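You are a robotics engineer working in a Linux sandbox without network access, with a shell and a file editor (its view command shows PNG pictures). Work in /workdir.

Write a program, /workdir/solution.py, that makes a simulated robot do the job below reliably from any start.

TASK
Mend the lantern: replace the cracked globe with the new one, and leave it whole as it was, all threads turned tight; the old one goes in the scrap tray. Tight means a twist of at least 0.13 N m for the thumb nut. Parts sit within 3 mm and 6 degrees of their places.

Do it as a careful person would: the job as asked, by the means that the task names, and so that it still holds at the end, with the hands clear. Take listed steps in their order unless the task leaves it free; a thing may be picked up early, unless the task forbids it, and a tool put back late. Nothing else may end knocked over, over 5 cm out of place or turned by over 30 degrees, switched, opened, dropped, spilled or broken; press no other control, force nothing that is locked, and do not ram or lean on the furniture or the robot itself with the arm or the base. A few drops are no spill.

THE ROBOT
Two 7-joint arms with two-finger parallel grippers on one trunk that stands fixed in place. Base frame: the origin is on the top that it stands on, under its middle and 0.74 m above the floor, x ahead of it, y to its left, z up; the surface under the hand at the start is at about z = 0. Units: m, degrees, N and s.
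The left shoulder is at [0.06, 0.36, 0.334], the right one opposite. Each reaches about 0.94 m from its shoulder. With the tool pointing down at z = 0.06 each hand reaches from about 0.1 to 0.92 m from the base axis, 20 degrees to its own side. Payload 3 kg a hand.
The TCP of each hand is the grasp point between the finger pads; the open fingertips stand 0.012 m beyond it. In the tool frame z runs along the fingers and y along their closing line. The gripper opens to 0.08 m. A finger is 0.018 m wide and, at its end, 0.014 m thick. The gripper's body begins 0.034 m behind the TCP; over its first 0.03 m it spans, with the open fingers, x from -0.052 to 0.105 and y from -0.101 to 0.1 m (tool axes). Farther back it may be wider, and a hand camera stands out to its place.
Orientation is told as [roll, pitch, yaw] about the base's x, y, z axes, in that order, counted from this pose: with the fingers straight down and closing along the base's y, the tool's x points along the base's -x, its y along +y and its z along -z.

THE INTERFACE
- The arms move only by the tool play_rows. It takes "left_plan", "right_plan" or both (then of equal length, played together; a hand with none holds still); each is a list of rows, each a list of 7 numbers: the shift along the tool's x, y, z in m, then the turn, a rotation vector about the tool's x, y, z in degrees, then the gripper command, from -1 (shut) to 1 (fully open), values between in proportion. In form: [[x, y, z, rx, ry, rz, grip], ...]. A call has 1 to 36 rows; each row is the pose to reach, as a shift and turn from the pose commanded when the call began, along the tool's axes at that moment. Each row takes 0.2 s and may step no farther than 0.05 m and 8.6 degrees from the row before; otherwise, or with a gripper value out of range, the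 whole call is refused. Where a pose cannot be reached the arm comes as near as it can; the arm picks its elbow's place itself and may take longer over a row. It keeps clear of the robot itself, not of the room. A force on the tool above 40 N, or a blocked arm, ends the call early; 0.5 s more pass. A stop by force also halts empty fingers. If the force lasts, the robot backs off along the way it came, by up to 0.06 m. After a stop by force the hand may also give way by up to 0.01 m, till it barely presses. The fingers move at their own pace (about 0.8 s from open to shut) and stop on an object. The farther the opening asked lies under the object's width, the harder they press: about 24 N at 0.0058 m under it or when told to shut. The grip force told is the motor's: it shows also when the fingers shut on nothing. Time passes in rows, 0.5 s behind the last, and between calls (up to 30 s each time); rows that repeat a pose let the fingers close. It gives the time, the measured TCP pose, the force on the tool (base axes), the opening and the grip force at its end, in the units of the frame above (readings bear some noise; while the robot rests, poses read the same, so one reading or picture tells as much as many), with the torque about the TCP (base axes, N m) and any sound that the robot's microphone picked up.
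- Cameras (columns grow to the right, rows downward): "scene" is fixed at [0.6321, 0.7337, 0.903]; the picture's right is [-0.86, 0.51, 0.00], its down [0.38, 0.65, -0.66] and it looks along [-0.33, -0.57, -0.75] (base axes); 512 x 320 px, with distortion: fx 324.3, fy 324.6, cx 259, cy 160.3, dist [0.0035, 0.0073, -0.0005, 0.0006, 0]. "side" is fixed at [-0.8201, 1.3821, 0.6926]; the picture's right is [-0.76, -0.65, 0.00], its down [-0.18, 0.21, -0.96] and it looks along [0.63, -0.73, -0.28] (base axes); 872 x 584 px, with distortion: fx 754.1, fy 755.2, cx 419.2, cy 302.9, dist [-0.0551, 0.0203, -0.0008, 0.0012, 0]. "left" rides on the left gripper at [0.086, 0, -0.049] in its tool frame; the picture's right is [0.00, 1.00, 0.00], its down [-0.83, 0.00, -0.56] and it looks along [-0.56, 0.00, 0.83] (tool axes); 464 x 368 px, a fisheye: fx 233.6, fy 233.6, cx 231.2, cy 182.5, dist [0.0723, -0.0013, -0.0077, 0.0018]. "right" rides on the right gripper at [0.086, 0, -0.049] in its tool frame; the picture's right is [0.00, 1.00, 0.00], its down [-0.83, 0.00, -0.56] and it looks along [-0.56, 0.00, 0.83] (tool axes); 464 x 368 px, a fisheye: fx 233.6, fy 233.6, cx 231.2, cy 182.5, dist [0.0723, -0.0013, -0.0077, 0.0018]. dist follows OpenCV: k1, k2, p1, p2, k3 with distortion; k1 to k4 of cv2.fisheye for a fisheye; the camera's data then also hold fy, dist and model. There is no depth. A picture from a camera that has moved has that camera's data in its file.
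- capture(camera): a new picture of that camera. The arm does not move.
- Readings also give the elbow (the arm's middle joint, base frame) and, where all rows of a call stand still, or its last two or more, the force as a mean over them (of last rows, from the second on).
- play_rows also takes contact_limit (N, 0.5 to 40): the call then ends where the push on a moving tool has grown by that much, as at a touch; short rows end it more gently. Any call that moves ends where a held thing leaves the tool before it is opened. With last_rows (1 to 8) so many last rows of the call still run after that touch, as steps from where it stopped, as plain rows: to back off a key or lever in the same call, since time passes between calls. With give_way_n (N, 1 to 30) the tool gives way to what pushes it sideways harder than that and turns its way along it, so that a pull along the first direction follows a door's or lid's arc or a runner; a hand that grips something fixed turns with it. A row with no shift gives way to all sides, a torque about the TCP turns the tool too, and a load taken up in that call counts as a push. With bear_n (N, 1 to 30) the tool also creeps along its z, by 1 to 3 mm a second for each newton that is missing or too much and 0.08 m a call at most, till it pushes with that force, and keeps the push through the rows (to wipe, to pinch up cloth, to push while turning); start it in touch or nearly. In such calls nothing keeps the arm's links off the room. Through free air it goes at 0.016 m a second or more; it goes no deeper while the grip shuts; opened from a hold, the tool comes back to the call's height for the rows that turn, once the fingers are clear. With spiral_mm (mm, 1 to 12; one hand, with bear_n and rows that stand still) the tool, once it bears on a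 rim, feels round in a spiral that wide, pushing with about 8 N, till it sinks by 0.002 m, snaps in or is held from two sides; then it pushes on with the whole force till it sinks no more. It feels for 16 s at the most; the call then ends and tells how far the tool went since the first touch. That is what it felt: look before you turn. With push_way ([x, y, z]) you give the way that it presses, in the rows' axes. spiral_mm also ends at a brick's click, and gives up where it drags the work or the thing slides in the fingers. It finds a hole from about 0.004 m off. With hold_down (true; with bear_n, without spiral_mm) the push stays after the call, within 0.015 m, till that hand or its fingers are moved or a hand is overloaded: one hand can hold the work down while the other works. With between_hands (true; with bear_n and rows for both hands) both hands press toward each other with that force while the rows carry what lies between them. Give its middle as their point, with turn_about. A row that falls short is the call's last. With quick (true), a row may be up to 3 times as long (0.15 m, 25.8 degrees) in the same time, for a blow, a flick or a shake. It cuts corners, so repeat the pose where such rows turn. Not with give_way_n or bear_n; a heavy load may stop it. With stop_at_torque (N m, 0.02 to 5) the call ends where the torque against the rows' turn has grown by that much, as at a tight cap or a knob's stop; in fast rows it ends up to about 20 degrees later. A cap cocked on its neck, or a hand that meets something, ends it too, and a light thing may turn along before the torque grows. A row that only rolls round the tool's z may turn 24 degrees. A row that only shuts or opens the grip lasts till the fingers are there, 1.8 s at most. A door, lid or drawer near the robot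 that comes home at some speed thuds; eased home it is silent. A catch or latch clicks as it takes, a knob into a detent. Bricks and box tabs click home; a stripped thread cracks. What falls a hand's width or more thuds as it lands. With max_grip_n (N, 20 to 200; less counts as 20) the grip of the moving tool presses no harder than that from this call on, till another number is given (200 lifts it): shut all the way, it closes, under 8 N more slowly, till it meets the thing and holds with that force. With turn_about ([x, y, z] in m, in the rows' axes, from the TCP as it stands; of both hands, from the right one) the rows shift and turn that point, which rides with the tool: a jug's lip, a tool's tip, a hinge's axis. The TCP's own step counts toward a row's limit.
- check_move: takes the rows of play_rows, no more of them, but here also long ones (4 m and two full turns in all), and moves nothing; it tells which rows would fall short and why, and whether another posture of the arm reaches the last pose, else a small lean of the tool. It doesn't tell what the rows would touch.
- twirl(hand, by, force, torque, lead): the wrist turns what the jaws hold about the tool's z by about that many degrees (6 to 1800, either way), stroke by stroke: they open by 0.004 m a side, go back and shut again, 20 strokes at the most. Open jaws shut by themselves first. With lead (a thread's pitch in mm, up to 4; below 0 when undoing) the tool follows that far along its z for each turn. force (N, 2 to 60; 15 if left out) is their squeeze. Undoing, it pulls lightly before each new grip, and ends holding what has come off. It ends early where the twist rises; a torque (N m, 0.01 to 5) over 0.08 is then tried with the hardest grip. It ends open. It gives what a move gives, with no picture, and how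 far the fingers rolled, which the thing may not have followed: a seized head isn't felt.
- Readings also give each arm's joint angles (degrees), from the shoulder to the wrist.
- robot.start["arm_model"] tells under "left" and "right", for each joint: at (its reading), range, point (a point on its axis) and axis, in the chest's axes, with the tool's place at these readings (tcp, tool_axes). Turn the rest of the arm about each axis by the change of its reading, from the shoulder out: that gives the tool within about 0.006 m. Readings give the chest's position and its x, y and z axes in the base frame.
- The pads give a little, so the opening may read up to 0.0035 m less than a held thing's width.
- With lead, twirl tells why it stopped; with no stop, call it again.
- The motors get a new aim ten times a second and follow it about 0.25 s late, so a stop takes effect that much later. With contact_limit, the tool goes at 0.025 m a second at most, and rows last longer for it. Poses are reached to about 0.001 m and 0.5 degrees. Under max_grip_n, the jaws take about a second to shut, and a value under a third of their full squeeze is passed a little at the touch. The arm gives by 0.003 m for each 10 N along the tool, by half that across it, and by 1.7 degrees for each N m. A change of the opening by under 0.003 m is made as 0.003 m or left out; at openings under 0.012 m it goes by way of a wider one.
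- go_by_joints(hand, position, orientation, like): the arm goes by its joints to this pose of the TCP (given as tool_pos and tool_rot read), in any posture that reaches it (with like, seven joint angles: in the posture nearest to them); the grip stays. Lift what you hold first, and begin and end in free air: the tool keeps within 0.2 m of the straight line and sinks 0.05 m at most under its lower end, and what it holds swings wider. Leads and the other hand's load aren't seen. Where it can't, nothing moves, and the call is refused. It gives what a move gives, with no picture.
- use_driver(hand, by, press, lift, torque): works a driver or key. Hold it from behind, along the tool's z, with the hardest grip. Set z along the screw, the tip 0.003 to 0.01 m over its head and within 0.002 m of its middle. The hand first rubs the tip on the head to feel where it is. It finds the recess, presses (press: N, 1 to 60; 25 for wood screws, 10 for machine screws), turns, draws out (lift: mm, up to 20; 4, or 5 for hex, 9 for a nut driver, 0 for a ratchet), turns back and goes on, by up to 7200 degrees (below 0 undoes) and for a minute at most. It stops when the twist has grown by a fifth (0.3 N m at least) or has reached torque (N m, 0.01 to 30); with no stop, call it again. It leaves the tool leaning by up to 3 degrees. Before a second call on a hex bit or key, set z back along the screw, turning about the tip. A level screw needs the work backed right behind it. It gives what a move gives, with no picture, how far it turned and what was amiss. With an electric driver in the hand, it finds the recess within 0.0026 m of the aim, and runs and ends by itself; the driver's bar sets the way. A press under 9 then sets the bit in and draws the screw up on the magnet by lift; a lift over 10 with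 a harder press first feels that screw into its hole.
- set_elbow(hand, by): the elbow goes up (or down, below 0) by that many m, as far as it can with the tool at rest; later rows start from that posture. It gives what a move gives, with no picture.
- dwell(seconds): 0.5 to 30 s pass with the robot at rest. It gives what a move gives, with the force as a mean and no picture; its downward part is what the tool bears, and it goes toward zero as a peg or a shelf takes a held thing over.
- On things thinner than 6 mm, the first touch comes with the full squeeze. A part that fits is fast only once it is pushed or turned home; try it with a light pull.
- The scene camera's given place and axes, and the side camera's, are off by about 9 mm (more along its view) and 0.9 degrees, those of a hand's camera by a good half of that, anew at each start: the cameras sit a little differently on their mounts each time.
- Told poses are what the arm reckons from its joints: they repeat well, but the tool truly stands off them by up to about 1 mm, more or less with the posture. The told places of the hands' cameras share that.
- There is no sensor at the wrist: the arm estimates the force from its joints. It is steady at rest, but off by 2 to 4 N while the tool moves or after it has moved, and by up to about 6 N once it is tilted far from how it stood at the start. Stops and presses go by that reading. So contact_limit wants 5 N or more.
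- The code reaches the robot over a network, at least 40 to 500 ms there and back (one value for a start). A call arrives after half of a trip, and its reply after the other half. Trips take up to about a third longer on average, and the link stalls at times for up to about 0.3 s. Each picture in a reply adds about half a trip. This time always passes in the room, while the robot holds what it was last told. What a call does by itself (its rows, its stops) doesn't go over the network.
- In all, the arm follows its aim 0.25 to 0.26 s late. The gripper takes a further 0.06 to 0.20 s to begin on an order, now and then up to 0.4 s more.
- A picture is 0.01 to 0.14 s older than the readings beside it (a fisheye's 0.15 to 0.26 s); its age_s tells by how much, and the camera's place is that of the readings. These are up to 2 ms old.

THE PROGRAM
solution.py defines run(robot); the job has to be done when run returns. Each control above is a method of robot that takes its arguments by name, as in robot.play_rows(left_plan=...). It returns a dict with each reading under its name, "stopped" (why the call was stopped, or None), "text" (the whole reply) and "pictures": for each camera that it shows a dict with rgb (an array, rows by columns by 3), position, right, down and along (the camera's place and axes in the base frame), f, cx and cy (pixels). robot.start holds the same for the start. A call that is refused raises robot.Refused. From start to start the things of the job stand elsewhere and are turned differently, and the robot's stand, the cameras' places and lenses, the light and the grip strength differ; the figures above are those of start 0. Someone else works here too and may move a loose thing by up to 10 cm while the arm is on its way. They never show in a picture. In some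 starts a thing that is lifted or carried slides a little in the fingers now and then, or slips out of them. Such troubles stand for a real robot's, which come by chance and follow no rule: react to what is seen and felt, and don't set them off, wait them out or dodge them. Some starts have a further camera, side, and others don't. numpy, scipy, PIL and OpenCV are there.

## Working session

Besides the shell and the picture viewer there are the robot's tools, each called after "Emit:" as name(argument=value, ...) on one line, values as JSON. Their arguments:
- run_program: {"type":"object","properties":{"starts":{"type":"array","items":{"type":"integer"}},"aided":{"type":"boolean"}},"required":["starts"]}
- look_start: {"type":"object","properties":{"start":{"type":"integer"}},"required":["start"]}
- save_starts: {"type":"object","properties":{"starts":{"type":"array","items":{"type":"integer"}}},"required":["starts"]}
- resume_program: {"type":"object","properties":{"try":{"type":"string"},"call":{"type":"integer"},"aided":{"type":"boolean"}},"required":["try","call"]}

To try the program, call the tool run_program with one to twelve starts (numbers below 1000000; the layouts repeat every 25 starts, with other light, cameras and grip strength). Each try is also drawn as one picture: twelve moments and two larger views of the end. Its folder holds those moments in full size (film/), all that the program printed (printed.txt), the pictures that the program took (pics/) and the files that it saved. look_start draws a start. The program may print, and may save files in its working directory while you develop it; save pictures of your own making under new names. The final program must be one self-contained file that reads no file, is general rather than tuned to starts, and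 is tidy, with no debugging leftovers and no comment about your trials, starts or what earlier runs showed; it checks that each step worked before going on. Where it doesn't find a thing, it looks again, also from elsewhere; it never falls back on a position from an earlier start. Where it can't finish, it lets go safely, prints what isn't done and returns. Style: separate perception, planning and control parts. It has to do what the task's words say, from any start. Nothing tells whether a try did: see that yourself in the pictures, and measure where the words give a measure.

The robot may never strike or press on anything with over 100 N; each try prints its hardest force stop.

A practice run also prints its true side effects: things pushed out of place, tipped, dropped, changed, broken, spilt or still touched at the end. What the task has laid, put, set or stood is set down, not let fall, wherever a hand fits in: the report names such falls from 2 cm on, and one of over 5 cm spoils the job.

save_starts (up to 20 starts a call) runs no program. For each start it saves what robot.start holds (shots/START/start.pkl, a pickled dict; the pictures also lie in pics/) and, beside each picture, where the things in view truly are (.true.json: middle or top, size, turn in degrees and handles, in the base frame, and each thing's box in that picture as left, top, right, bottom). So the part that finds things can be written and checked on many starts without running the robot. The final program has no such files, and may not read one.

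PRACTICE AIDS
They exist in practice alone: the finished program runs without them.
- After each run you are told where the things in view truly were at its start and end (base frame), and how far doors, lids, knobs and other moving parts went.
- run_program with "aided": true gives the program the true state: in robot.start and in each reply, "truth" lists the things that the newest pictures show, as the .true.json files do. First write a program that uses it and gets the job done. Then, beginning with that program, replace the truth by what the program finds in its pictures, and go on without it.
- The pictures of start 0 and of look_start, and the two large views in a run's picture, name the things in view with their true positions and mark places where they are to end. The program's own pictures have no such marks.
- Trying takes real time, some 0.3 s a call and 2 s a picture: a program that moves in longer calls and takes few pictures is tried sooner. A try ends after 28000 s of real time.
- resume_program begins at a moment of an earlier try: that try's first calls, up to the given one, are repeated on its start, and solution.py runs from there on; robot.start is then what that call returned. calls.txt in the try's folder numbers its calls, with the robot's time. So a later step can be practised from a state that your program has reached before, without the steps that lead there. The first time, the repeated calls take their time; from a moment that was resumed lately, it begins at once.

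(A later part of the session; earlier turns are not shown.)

View /workdir/runs/067_start1019/film.png

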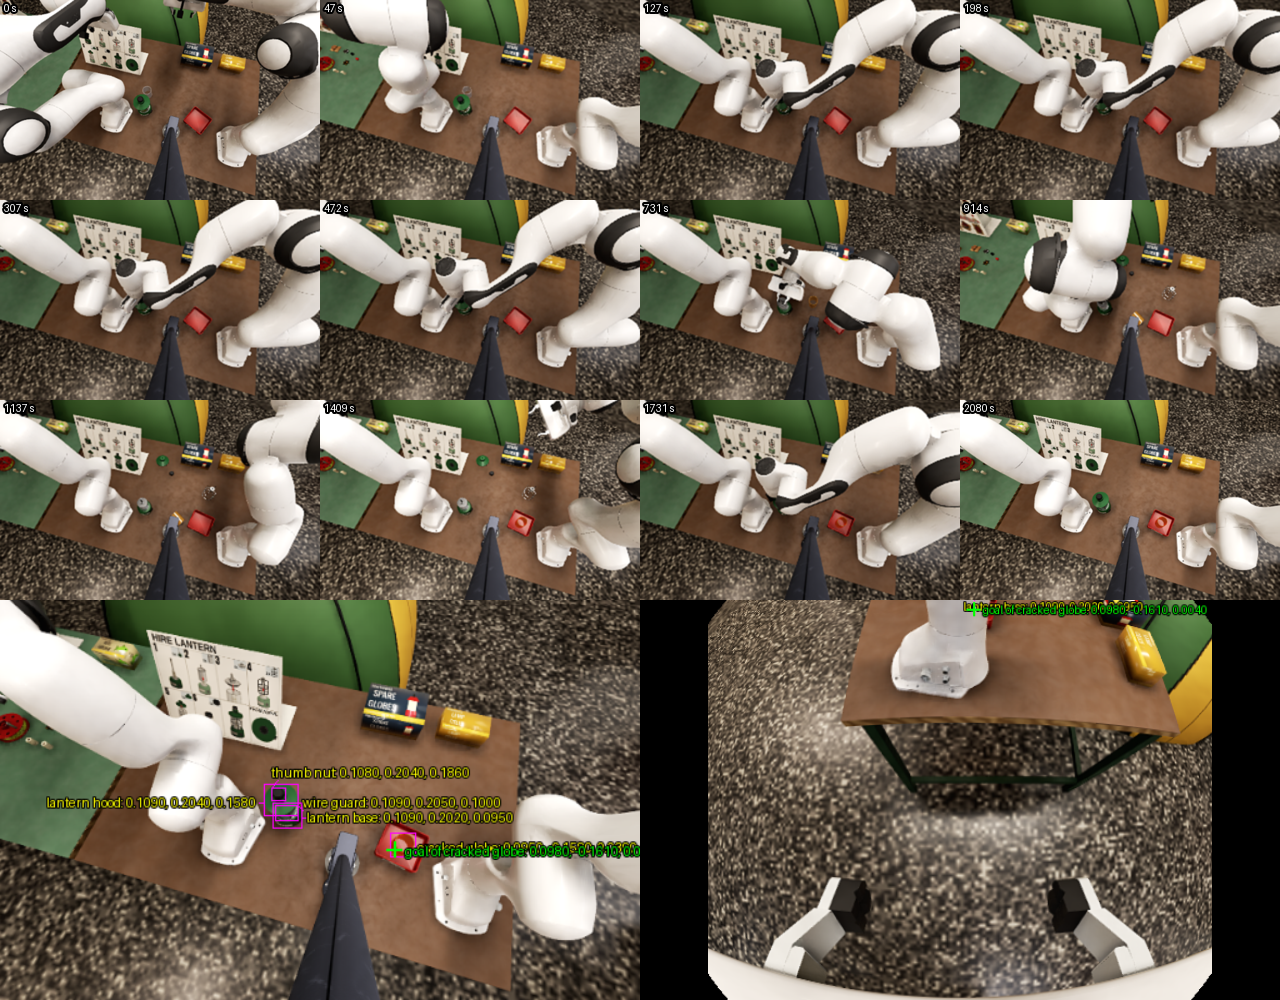

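View /workdir/runs/067_start1014/film.png

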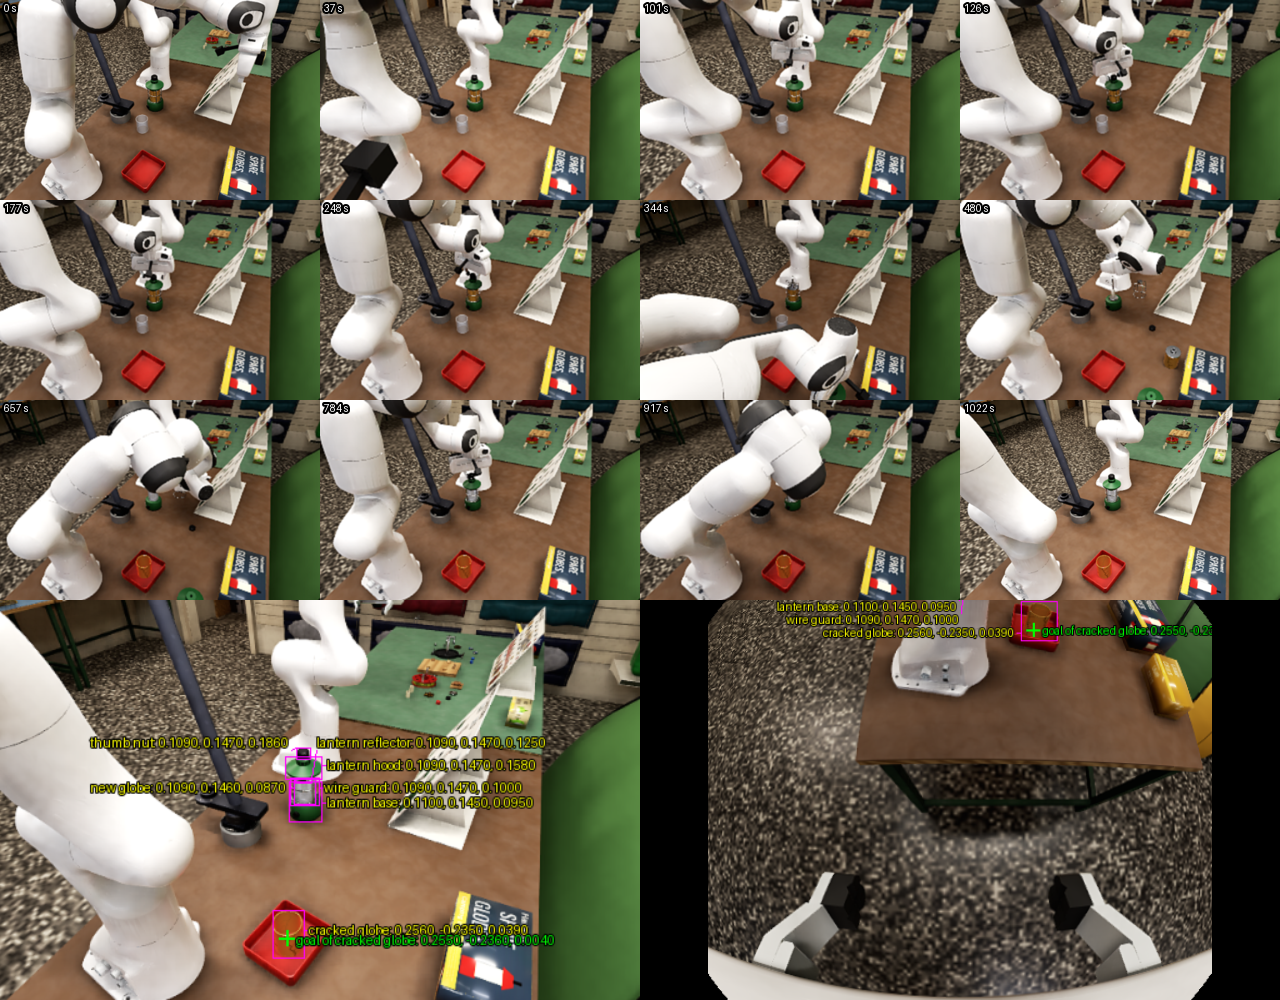

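```bash
cd /workdir; echo; head -c 900 runs/067_start1014/calls.txt; echo; tail -30 runs/067_start1014/calls.txt | cut -c1-200
```

```text
1 1.3 s play_rows
2 2.9 s play_rows
3 4.6 s go_by_joints
4 7.0 s go_by_joints
5 8.6 s go_by_joints
6 10.7 s go_by_joints
7 13.3 s go_by_joints
8 13.7 s capture
9 15.4 s go_by_joints
10 17.9 s go_by_joints
11 18.3 s capture
12 19.8 s go_by_joints
13 21.3 s go_by_joints
14 21.7 s capture
15 23.9 s go_by_joints
16 25.8 s go_by_joints
17 27.5 s go_by_joints
18 29.5 s go_by_joints
19 31.5 s go_by_joints
20 31.9 s capture
21 34.3 s go_by_joints
22 36.6 s go_by_joints
23 38.1 s go_by_joints
24 39.6 s go_by_joints
25 41.7 s go_by_joints
26 42.1 s capture
27 44.0 s go_by_joints
28 45.9 s go_by_joints
29 46.3 s capture
30 47.9 s go_by_joints
31 50.1 s go_by_joints
32 50.5 s capture
33 52.1 s go_by_joints
34 53.4 s go_by_joints
35 54.9 s go_by_joints
36 55.4 s capture
37 87.7 s go_by_joints
38 90.0 s go_by_joints
39 92.3 s go_by_joints
40 94.2 s go_by_joints
41 96.2 s go_by_joints
42 97.9 s go_by_j
597 987.2 s play_rows
598 988.0 s play_rows
599 989.2 s play_rows
600 990.0 s play_rows
601 991.0 s play_rows
602 992.5 s play_rows
603 992.9 s capture
604 994.6 s play_rows
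605 995.4 s play_rows
606 996.2 s play_rows
607 997.4 s play_rows
608 998.2 s play_rows
609 999.3 s play_rows
610 1000.9 s play_rows
611 1001.4 s capture
612 1003.0 s play_rows
613 1003.8 s play_rows
614 1004.7 s play_rows
615 1005.9 s play_rows
616 1006.7 s play_rows
617 1007.7 s play_rows
618 1009.3 s play_rows
619 1010.5 s play_rows
620 1011.8 s play_rows
621 1013.0 s play_rows
622 1013.4 s capture
623 1014.9 s play_rows
624 1016.7 s go_by_joints
625 1019.4 s go_by_joints
626 1022.0 s go_by_joints
```

```bash
cd /workdir; cat src/51_handler.py
```

```text
# Views of the table for the right hand, mirrored for the left: the camera's place, the hand's heading.
SURVEY = (((0.38, -0.45, 0.56), 180.), ((0.60, -0.28, 0.56), 90.), ((0.32, -0.12, 0.56), 150.), ((0.28, 0.10, 0.54), 100.))
MEETING = np.array([0.42, 0., 0.42])    # where one hand passes a part to the other
AROUND = grid(0.132, 0.004)     # the shifts by which a thing may have been moved


@dataclass
class Load:
    """What a hand has hold of."""
    arm: Arm
    part: Part
    grasp: Grasp
    stack: dict     # the feet of the part and its riders, from the part's foot
    places: list    # where it came from, and where it was to go
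    lost: bool = False

    def foot(self):
        """Where the part's foot is, if it has not slid."""
        return self.arm.point - grasp_point(0, self.arm.heading, self.grasp)

    def gone(self):
        """Whether the part has left the fingers, or that place of it where they held it."""
        width = self.grasp.width or self.part.width
        self.lost |= abs(self.arm.opening - width) > min(0.005, 0.7 * width) or 'left the tool' in str(self.arm.stopped)
        return self.lost


class Handler:
    """Looks at parts and moves them, and keeps track of where they are."""

    def __init__(self, robot):
        self.arms = {hand: Arm(robot, hand) for hand in HANDS}
        self.random = np.random.default_rng(0)
        unknown = np.all([np.linalg.norm(map_points() - ARM_FOOT * m, axis=-1) > 0.19 for m in MIRROR.values()], 0)
        self.world = World(TALL * unknown, unknown)
        self.sight = self.first_edges = self.first_bare = None
        self.load = None
        self.missing = []                                # things that are not known to be at their places
        self.turned = dict.fromkeys(WHOLE + (NEW_GLOBE,), 0.)
        self.attempt, self.failed = None, []             # parts with their plans

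    def planner(self, slack=1.):
        return Planner(self.world, self.random, slack, self.failed)

    def postures(self):
        return {hand: arm.joints for hand, arm in self.arms.items()}

    def present(self, arm, slack, world=None):
        """The arm as it stands, as the one way to go on from."""
        return Ways(world or self.world, arm.hand, slack, joints=arm.joints[None], point=arm.aim[0][None],
                    heading=np.array([arm.heading]), tilt=np.array([arm.tilt]))

    # Moves that keep clear of what is known

    def by_joints(self, arm, goal):
        route = self.planner().route(arm.hand, arm.joints, goal, idle=self.arms[other(arm.hand)].joints)
        if route is None:
            raise Trouble(f'there is no way for the {arm.hand} arm')
        arm.go(route)

    def rest(self, arm):
        if np.abs(arm.joints - self.world.rest(arm.hand)).max() > 6:
            self.by_joints(arm, self.world.rest(arm.hand))

    def travel(self, arm, goal):
        """Put the other arm out of the way and take this one to a posture."""
        self.rest(self.arms[other(arm.hand)])
        self.by_joints(arm, goal)

    def check_way(self, arm, point, turn=0., **check):
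        if not len(self.present(arm, 0.02).follow(point[None], turn, **check)):
            raise Trouble(f'the way of the {arm.hand} hand is not free')

    def glide(self, arm, point, turn=0., step=0.03, **check):
        """Move the tool along a straight line. While a part is hemmed in, the hand feels its way down."""
        self.check_way(arm, point, turn, **check)
        if self.world.cramped and point[2] < arm.point[2] - 0.01 and not arm.feel(point, 0.005, 12):
            raise Trouble(f'the {arm.hand} hand met something')
        arm.move(point, turn, step)

    # Looking

    def picture_from(self, arm, points, headings, tilt):
        """A picture from one of these poses of the tool; None if the arm gets to none."""
        ways = self.planner().postures(arm.hand, points, headings, tilt, 200)
        for joints in ways.best(3, np.abs(ways['joints'] - arm.joints).max(1) / 40)['joints']:
            try:
                self.travel(arm, joints)
                return arm.capture()
            except Trouble as trouble:
                print(f'  {trouble}')
        return None

    def look_round(self, scatter):
        """Views of the whole table, from about the usual places."""
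        pictures = {hand: [] for hand in HANDS}
        for hand in HANDS[::-1]:
            for place, heading in SURVEY:
                heading *= MIRROR[hand][1]
                place = place * MIRROR[hand] + self.random.uniform(-scatter, scatter, 3) * LEVEL
                point = place - tool_axes(heading, CAMERA_TILT) @ CAMERA
                picture = self.picture_from(self.arms[hand], [point], [heading], CAMERA_TILT)
                pictures[hand] += [picture] if picture else []
        if not (self.sight or all(pictures.values())):
            raise Trouble('the hands cannot look over the table')
        self.sight = self.sight or Sight(pictures)
        return [self.sight.view(hand, picture) for hand, some in pictures.items() for picture in some]

    def survey(self):
        """Find the lantern, the tray and the new globe, and map all else."""
        for arm in self.arms.values():
            arm.move(np.append(arm.point[:2], 0.48))
        views = []
        for scatter in (0., 0.08, 0.15):
            views += self.look_round(scatter)
            top, feet = table_top(views), {}
            for stack in ({part: part.seat * UP for part in WHOLE}, {TRAY: 0 * UP}, {NEW_GLOBE: 0 * UP}):
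                shift = self.sight.search(views, stack, top, feet.items())
                if shift is None:
                    print(f'  the {next(iter(stack)).name} is not to be seen')
                    break
                feet |= shifted(stack, shift)
            else:
                self.world = World(clutter_heights(views, top, feet), top).changed(feet)
                self.first_edges, self.first_bare = edge_density(views, feet.items()), bare_share(views, feet)
                return
        raise Trouble('not all things of the job are to be seen')

    def look(self, arm):
        return self.sight.view(arm.hand, arm.capture(), arm.opening)

    def look_down(self, place):
        """Views of a place from above, from two sides. There are fewer where no hand gets there."""
        views, headings = [], np.arange(0., 360., 30)
        for aside, height in ((0., 0.26), (0.1, 0.3), (0.15, 0.4)):
            for arm in sorted(self.arms.values(), key=lambda arm: np.linalg.norm(arm.point - place)):
                while len(views) < 2:
                    picture = self.picture_from(arm, place * LEVEL + height * UP + aside * level(headings), headings, 0.)
                    if picture is None:
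                        break
                    views.append(self.sight.view(arm.hand, picture))
                    headings = headings[np.abs(wrapped(headings - arm.heading)) > 80]
        return views

    def locate(self, view, thing, whole=True):
        """Correct the place of a thing and of all on the same spot. Gives those that the view does not show."""
        if thing in self.world.lying:
            return [] if self.confirm([view], thing, self.world.feet[thing], 0.012) else [thing]
        spot = self.world.stack(thing)
        stack = {part: foot for part, foot in spot.items() if part not in self.world.lying}
        shift = self.sight.find([view], stack, AROUND, self.world.others(spot))
        if shift is None:
            return [part for part in stack if not part.fit][:1] or list(stack)
        self.world.feet |= shifted(spot, shift * LEVEL)
        top = max(stack, key=lambda part: stack[part][2] + part.height * (part is not ROD))
        return [top] if whole and top.fit and len(stack) > 1 and not self.sight.shows(view, shifted(stack, shift), top) else []

    def check_place(self, arm, thing, whole=True):
        """See that a thing is about where it should be, and correct its place."""
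        before = self.world.feet[thing]
        self.missing = self.locate(self.look(arm), thing, whole)
        if self.missing:
            raise Trouble(f'the {self.missing[0].name} is not to be seen')
        if np.linalg.norm(self.world.feet[thing] - before) > 0.02:
            raise Trouble(f'the {thing.name} has been moved')

    # Finding what is missing

    def poses(self, views, part, places, grain):
        """How the part may rest at these places of the table, or on what is near them, the likeliest first."""
        feet, others = self.world.feet, self.world.others(self.missing + [part])
        bare, free, fall, found = [view.without(others) for view in views], places[apart(places, others)], FALLS[part], []
        for looks, lean in ((part, 0), (fall.looks, fall.lean)):
            found += self.sight.find_fallen(bare, looks, free, lean, grain)
        base = {REFLECTOR: OLD_GLOBE, HOOD: None}.get(part, LANTERN)
        if base and base not in self.world.lying and np.linalg.norm(places - feet[base] * LEVEL, axis=1).min(initial=1) < 0.03:
            seat = feet[base] + (part.seat - base.seat) * UP
            reach, askew = (0.003, 25) if part is NUT else (0.021, 10)
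            places = np.concatenate([seat + grid(reach, 0.003) + rise * UP for rise in (0, 0.004, 0.008)])
            for lean in (0, askew):
                found += self.sight.find_fallen(views, part, places, lean, grain)
        least = RESTS[part] if grain == 'fine' else 0.2
        return [pose for score, pose in sorted(found, key=lambda entry: -entry[0]) if score > least]

    def confirm(self, views, part, place, reach=0.045):
        """Note how the part rests, if these close views show it so near the place."""
        world = self.world
        poses = views and self.poses(views, part, place * LEVEL + grid(reach, 0.003), 'fine')
        if not poses:
            return False
        place, (heading, lean) = poses[0][:3], poses[0][3:]
        world.lying.pop(part, None)
        if place[2] > 0.03:
            world.feet[part] = place + (part.fit.height - part.height / 2) * np.sin(np.radians(lean)) * level(heading)
        else:
            world.feet[part] = place * LEVEL + TRAY_FLOOR * UP * (TRAY in world.things_at(place))
        if lean > 8 or part is not NUT and LANTERN in world.things_at(place):
            world.lying[part] = heading, FALLS[part].lean
        return True

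    def trace(self, views, thing):
        """Search the views for a thing, and take a closer look where it seems to be. Tells whether it is there."""
        world, seen = self.world, []
        if not thing.fit:
            stack = shifted(world.stack(thing), -world.feet[thing])
            shift = self.sight.search(views, stack, world.open, world.others(stack))
            world.feet |= {} if shift is None else shifted(stack, shift)
            return shift is not None
        if thing is GUARD:    # from afar its wires only show as edges where there were none
            news = (edge_density(views, world.others(self.missing)) - self.first_edges) * world.open
            places = map_points().reshape(-1, 3)[np.argsort(-news, axis=None)]
        else:
            places = [pose[:3] for pose in self.poses(views, thing, covered(views, world.open, self.first_bare), 'coarse')]
        for place in places:
            if len(seen) < 3 and all(np.linalg.norm((place - before)[:2]) > 2 * thing.radius for before in seen):
                seen.append(place)
                if self.confirm(self.look_down(place), thing, place):
                    return True
        return False

    def seek(self):
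        """Look for the first thing that is missing: from above its last place, then all over the table."""
        thing, place = self.missing[0], self.world.feet[self.missing[0]]
        views, stack = self.look_down(place), self.world.stack(thing)
        stacked = LANTERN in stack or TRAY in stack or (thing is OLD_GLOBE and REFLECTOR in stack)
        if views and stacked and thing not in self.world.lying and not self.locate(views[0], thing):
            self.missing = [part for part in self.missing if part not in stack]
        elif (thing.fit and self.confirm(views, thing, place)
              or any(self.trace(self.look_round(scatter), thing) for scatter in (0., 0.1))):
            self.missing.remove(thing)
        else:
            raise Trouble(f'the {thing.name} is nowhere to be seen')

    # Taking

    def close_in(self, arm, entry, thing, grasp, rise=0.):
        """Go to a posture over a thing, down to where the hand looks at it, and correct its place.

        The grasp is that of a part whose foot is so far above the thing's.
        """
        self.travel(arm, entry)
        if arm.point[2] > look_point(self.world.feet[thing] + rise * UP, arm.heading, grasp)[2] + 0.03:
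            self.check_place(arm, thing, whole=False)
            self.glide(arm, look_point(self.world.feet[thing] + rise * UP, arm.heading, grasp), skip=self.world.stack(thing))
        self.check_place(arm, thing)

    def approach(self, part, plan):
        """Bring the open fingers round the part. Gives the arm."""
        arm, grasp, feet = self.arms[plan.hand], plan.grasp, self.world.feet
        there, lie, turn = self.world.stack(part), self.world.lying.get(part), 0.
        self.attempt = part, plan
        self.close_in(arm, plan.entry, part, grasp)
        if grasp.put:
            heading, lean = self.world.lying.get(part, (0, 0))
            turn = (heading - lie[0] + 90) % 180 - 90 if lean == 90 else wrapped(heading - lie[0]) * (lean < 180)
            if lean != lie[1] or abs(turn) > 20:
                raise Trouble(f'the {part.name} lies otherwise than it seemed')
        point, above = (place(feet[part], arm.heading + turn, grasp) for place in (grasp_point, look_point))
        self.check_way(arm, point, turn, skip=there)
        arm.open_to(grasp.ajar)
        arm.move(point + (1 if self.world.cramped else 0.7) * (above - point), turn)
        if not (arm.feel(point, 0.005, 12) or np.linalg.norm(arm.point - point) < 0.003):
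            raise Trouble(f'the fingers met something on their way to the {part.name}')
        arm.settle(point)
        return arm

    def take(self, part, plan):
        arm, world = self.approach(part, plan), self.world
        foot, riders = world.feet[part], world.riders(part)
        arm.shut_on(part, plan.grasp, len(riders) > 1)
        self.load = Load(arm, part, plan.grasp, {thing: world.feet.pop(thing) - foot for thing in riders}, [foot])
        for thing in self.load.stack:
            world.lying.pop(thing, None)

    def way_on(self, goals, turns):
        """The best way to take the load to one of the goals, or None."""
        load = self.load
        world = self.world.changed(shifted(load.stack, load.foot()))
        for slack in (*SLACKS, 0.1) if len(goals) else ():
            ways = Planner(world, self.random, slack).carry_ways(self.present(load.arm, slack, world), load.part, load.grasp,
                                                                 np.array(goals), np.array(turns), 500)
            if len(ways):
                return ways.best(1, ways['effort']).first()
        return None

    def check_load(self):
        if self.load.gone():
            raise Trouble(f'the {self.load.part.name} has slipped out of the fingers')

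    def draw_off(self, point):
        """Lift the load off the rod, and see at first that the lantern stays behind."""
        arm, part = self.load.arm, self.load.part
        start = arm.aim[0]
        free = arm.feel(start + 0.014 * UP, 0.005, 12)
        self.check_load()
        if free and part is NUT:
            free = not self.sight.raised(self.look(arm).without([(NUT, self.load.foot())]), self.world.stack(LANTERN))
        if not free:
            arm.move(start, step=0.002)
            raise Trouble(f'the {part.name} does not come off')
        self.check_load()
        arm.move(point)

    # Placing

    def right_load(self):
        """See how the load sits in the fingers. If it has slid, allow for that. Tells whether it had."""
        load, arm = self.load, self.load.arm
        foot = load.foot()
        shift, lean = self.sight.hold(self.look(arm), shifted(load.stack, foot))
        if np.linalg.norm(shift * [1, 1, 1.5]) < 0.003 and abs(lean) < 3:
            return False
        self.glide(arm, arm.aim[0] + 0.008 * UP, step=0.01, skip=self.world.things_at(foot))
        arm.tilt -= lean
        load.grasp = Grasp(arm.tilt, load.grasp.height - shift[2], load.grasp.short + shift @ level(arm.heading))
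        return True

    def sink(self, goal, meeting):
        """Lower the load till it is borne, slowly where it meets the lantern or its goal. Gives the gap that is left."""
        arm, rise = self.load.arm, self.load.grasp.height
        long_way = [(meeting - 0.012, 0.002, 12), (goal[2] + 0.004, 0.005, 12)] * int(meeting > goal[2] + 0.016)
        for height, step, limit in ((max(meeting, goal[2] + 0.004), 0.005, 12), *long_way, (goal[2] - 0.006, 0.0008, 8)):
            if height + rise < arm.aim[0][2] - 0.0005:
                arrived = arm.feel(np.append(arm.aim[0][:2], height + rise), step, limit)
                self.check_load()
                if not arrived:
                    return self.load.foot()[2] - goal[2]
        self.load.lost = True
        raise Trouble(f'nothing bears the {self.load.part.name}')

    def lower(self, goal, beneath):
        """Set the load on its goal. Where it stops short, see whether it has slid, or else feel for the hole."""
        load, arm, gaps = self.load, self.load.arm, [1.]
        fits = any(thing is not TRAY for thing in beneath)
        meeting = load.part.meets + 0.004 if LANTERN in beneath else goal[2] + 0.012 * fits
        moved = fits
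        for _ in range(6):
            if moved:
                point = grasp_point(np.append(goal[:2], load.foot()[2]), arm.heading, load.grasp)
                self.glide(arm, point, step=0.005, skip=beneath)
                arm.settle(point)
            gaps.append(self.sink(goal, meeting))
            if gaps[-1] < 0.003 or not fits and gaps[-2] - 0.002 < gaps[-1] < 0.025:
                return
            moved = fits and self.right_load()
            if fits and not moved and load.foot()[2] < meeting:
                arm.seek_hole()
        raise Trouble(f'the {load.part.name} does not go down')

    def leave(self, arm, part, grasp):
        """Let go of a part, see that it stands where it should, and go up."""
        there = self.world.stack(part)
        arm.set_grip(grasp.ajar)
        self.glide(arm, look_point(self.world.feet[part], arm.heading, grasp), skip=there)
        arm.open_to(OPEN)
        if part not in self.missing:
            self.check_place(arm, part)
        self.glide(arm, entry_point(arm.aim[0]), skip=there)

    def carry(self, way):
        """Take the load to its goal, set it there and let go. A part that was tipped has to be looked for anew."""
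        load, goal, stops = self.load, way['goal'], way['stops']
        tipped, beneath = load.grasp.put, self.world.things_at(goal)
        load.places.append(goal)
        if LANTERN in self.world.things_at(load.foot()):
            self.draw_off(stops[1, :3])
            stops = stops[2:]
        load.grasp = load.grasp.put or load.grasp
        self.turned[load.part] += way['turn']
        load.arm.move_through(stops)
        self.lower(goal, beneath)
        self.world.feet |= shifted(load.stack, goal)
        self.world.cramped.pop(load.part, None)
        self.load, self.missing = None, [load.part] if tipped else []
        self.leave(load.arm, load.part, load.grasp)

    def move_part(self, part, grasps, goals, turns=ANY_TURN, slacks=SLACKS):
        """Take a part to one of the goals. Tells whether there was a way.

        Each hand has its own small error, so the one that is to fit a part first looks for itself at what it goes on.
        """
        plan = first_plan(self.planner(slack).transfer(part, grasps, goals, self.postures(), turns) for slack in slacks)
        if plan is None:
            return False
        arm, feet, goal = self.arms[plan.hand], self.world.feet, plan.goal
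        for base in [thing for thing in self.world.things_at(goal) if thing not in (TRAY, part)][:1]:
            self.attempt = part, plan
            self.close_in(arm, plan.exit, base, plan.grasp, goal[2] - feet[base][2])
            self.glide(arm, entry_point(arm.aim[0]), skip=self.world.stack(base))
            goal, goals = np.append(feet[base][:2], goal[2]), []
        self.take(part, plan)
        way = self.way_on([goal], turns) or self.way_on([goal, *goals], ANY_TURN)
        if way is None:
            raise Trouble(f'there is no way on for the {part.name}')
        self.carry(way)
        return True

    def pass_on(self):
        """Hold the load out sideways, and let the other hand take it by the far end, with the fingers crossed."""
        load, planner = self.load, self.planner()
        giver, taker, top = load.arm, self.arms[other(load.arm.hand)], load.part.loose[0]
        heading = 90 * MIRROR[giver.hand][1]
        along = tool_axes(heading, 92.)[:, 2]
        meet = MEETING + (load.grasp.height + top.height - load.part.height) * along
        offer = planner.postures(giver.hand, [MEETING], [heading], 92, 300)
        ready = planner.postures(taker.hand, [meet + 0.09 * along], [-heading], 88, 300)
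        offer, ready = (ways.best(1, np.abs(ways['joints'] - REST).max(1) / 100)['joints'][0] for ways in (offer, ready))
        self.travel(giver, offer + np.eye(7)[6] * (90 if offer[6] < -45 else -90))
        self.check_load()
        self.by_joints(taker, ready)
        meet += giver.point - MEETING
        taker.move(meet + 0.04 * along)
        taker.feel(meet, 0.005, 12)
        taker.shut_on(load.part, top)
        self.load = replace(load, arm=taker, grasp=top)
        giver.set_grip(load.grasp.ajar)
        giver.move(giver.aim[0] - 0.09 * along, step=0.01)
        giver.open_to(OPEN)
        self.rest(giver)
        self.check_load()

    def turn_over(self, part, grasp):
        """Lift a part that lies upside down, and bring it into the other hand the right way up. Tells whether there was a way."""
        plan = first_plan(self.planner(slack).taking(part, grasp) for slack in SLACKS)
        if plan is None:
            return False
        self.take(part, plan)
        arm = self.load.arm
        arm.move(entry_point(arm.aim[0]))
        try:
            self.pass_on()
        except Trouble:
            if self.load.arm is arm and not self.load.gone():
                self.arms[other(arm.hand)].open_to(OPEN)
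                self.travel(arm, plan.entry)
            raise
        return True

    # After a trouble

    def put_away(self):
        """Set the load down where it came from, or else on any free spot."""
        self.rest(self.arms[other(self.load.arm.hand)])
        origin = self.load.places[0]
        back = [origin] * (LANTERN not in self.world.things_at(origin))
        way = self.way_on(back, ANY_TURN) or self.way_on(self.world.free_spots(self.load.part), ANY_TURN)
        if way is None:
            raise Trouble(f'there is no way to put the {self.load.part.name} down')
        self.carry(way)

    def set_down(self):
        """Let the fingers come to rest. Lower whatever is still between them, on the spot, till it touches."""
        arm = self.load.arm
        with suppress(Trouble):
            arm.play([arm.aim] * 3)
            if arm.pressing:
                arm.feel(arm.aim[0] - (self.load.foot()[2] + 0.006) * UP, 0.002, 8)

    def recover(self):
        """Account for a load that has slipped out or has not left its place, and get empty hands into free air."""
        load = self.load
        if load and load.gone():
            self.set_down()
        elif self.attempt:
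            self.failed.append(self.attempt)
        if load and (load.gone() or np.linalg.norm(load.foot() - load.places[0]) < 0.003):
            under = [place for place in load.places if np.linalg.norm((load.foot() - place) * LEVEL) < 0.035]
            self.world.feet |= shifted(load.stack, under[0] if under else load.foot() * LEVEL)
            self.load, self.missing = None, list(load.stack)
        opening, self.attempt = self.attempt[1].grasp.ajar if self.attempt else OPEN, None
        for arm in () if self.load else self.arms.values():
            with suppress(Trouble):
                arm.withdraw(opening)

    def finish(self):
        """Set down what is still held, and take the hands out of the way."""
        if self.load:
            self.load.lost = True
            self.recover()
        for arm in self.arms.values():
            with suppress(Trouble):
                self.rest(arm)
```

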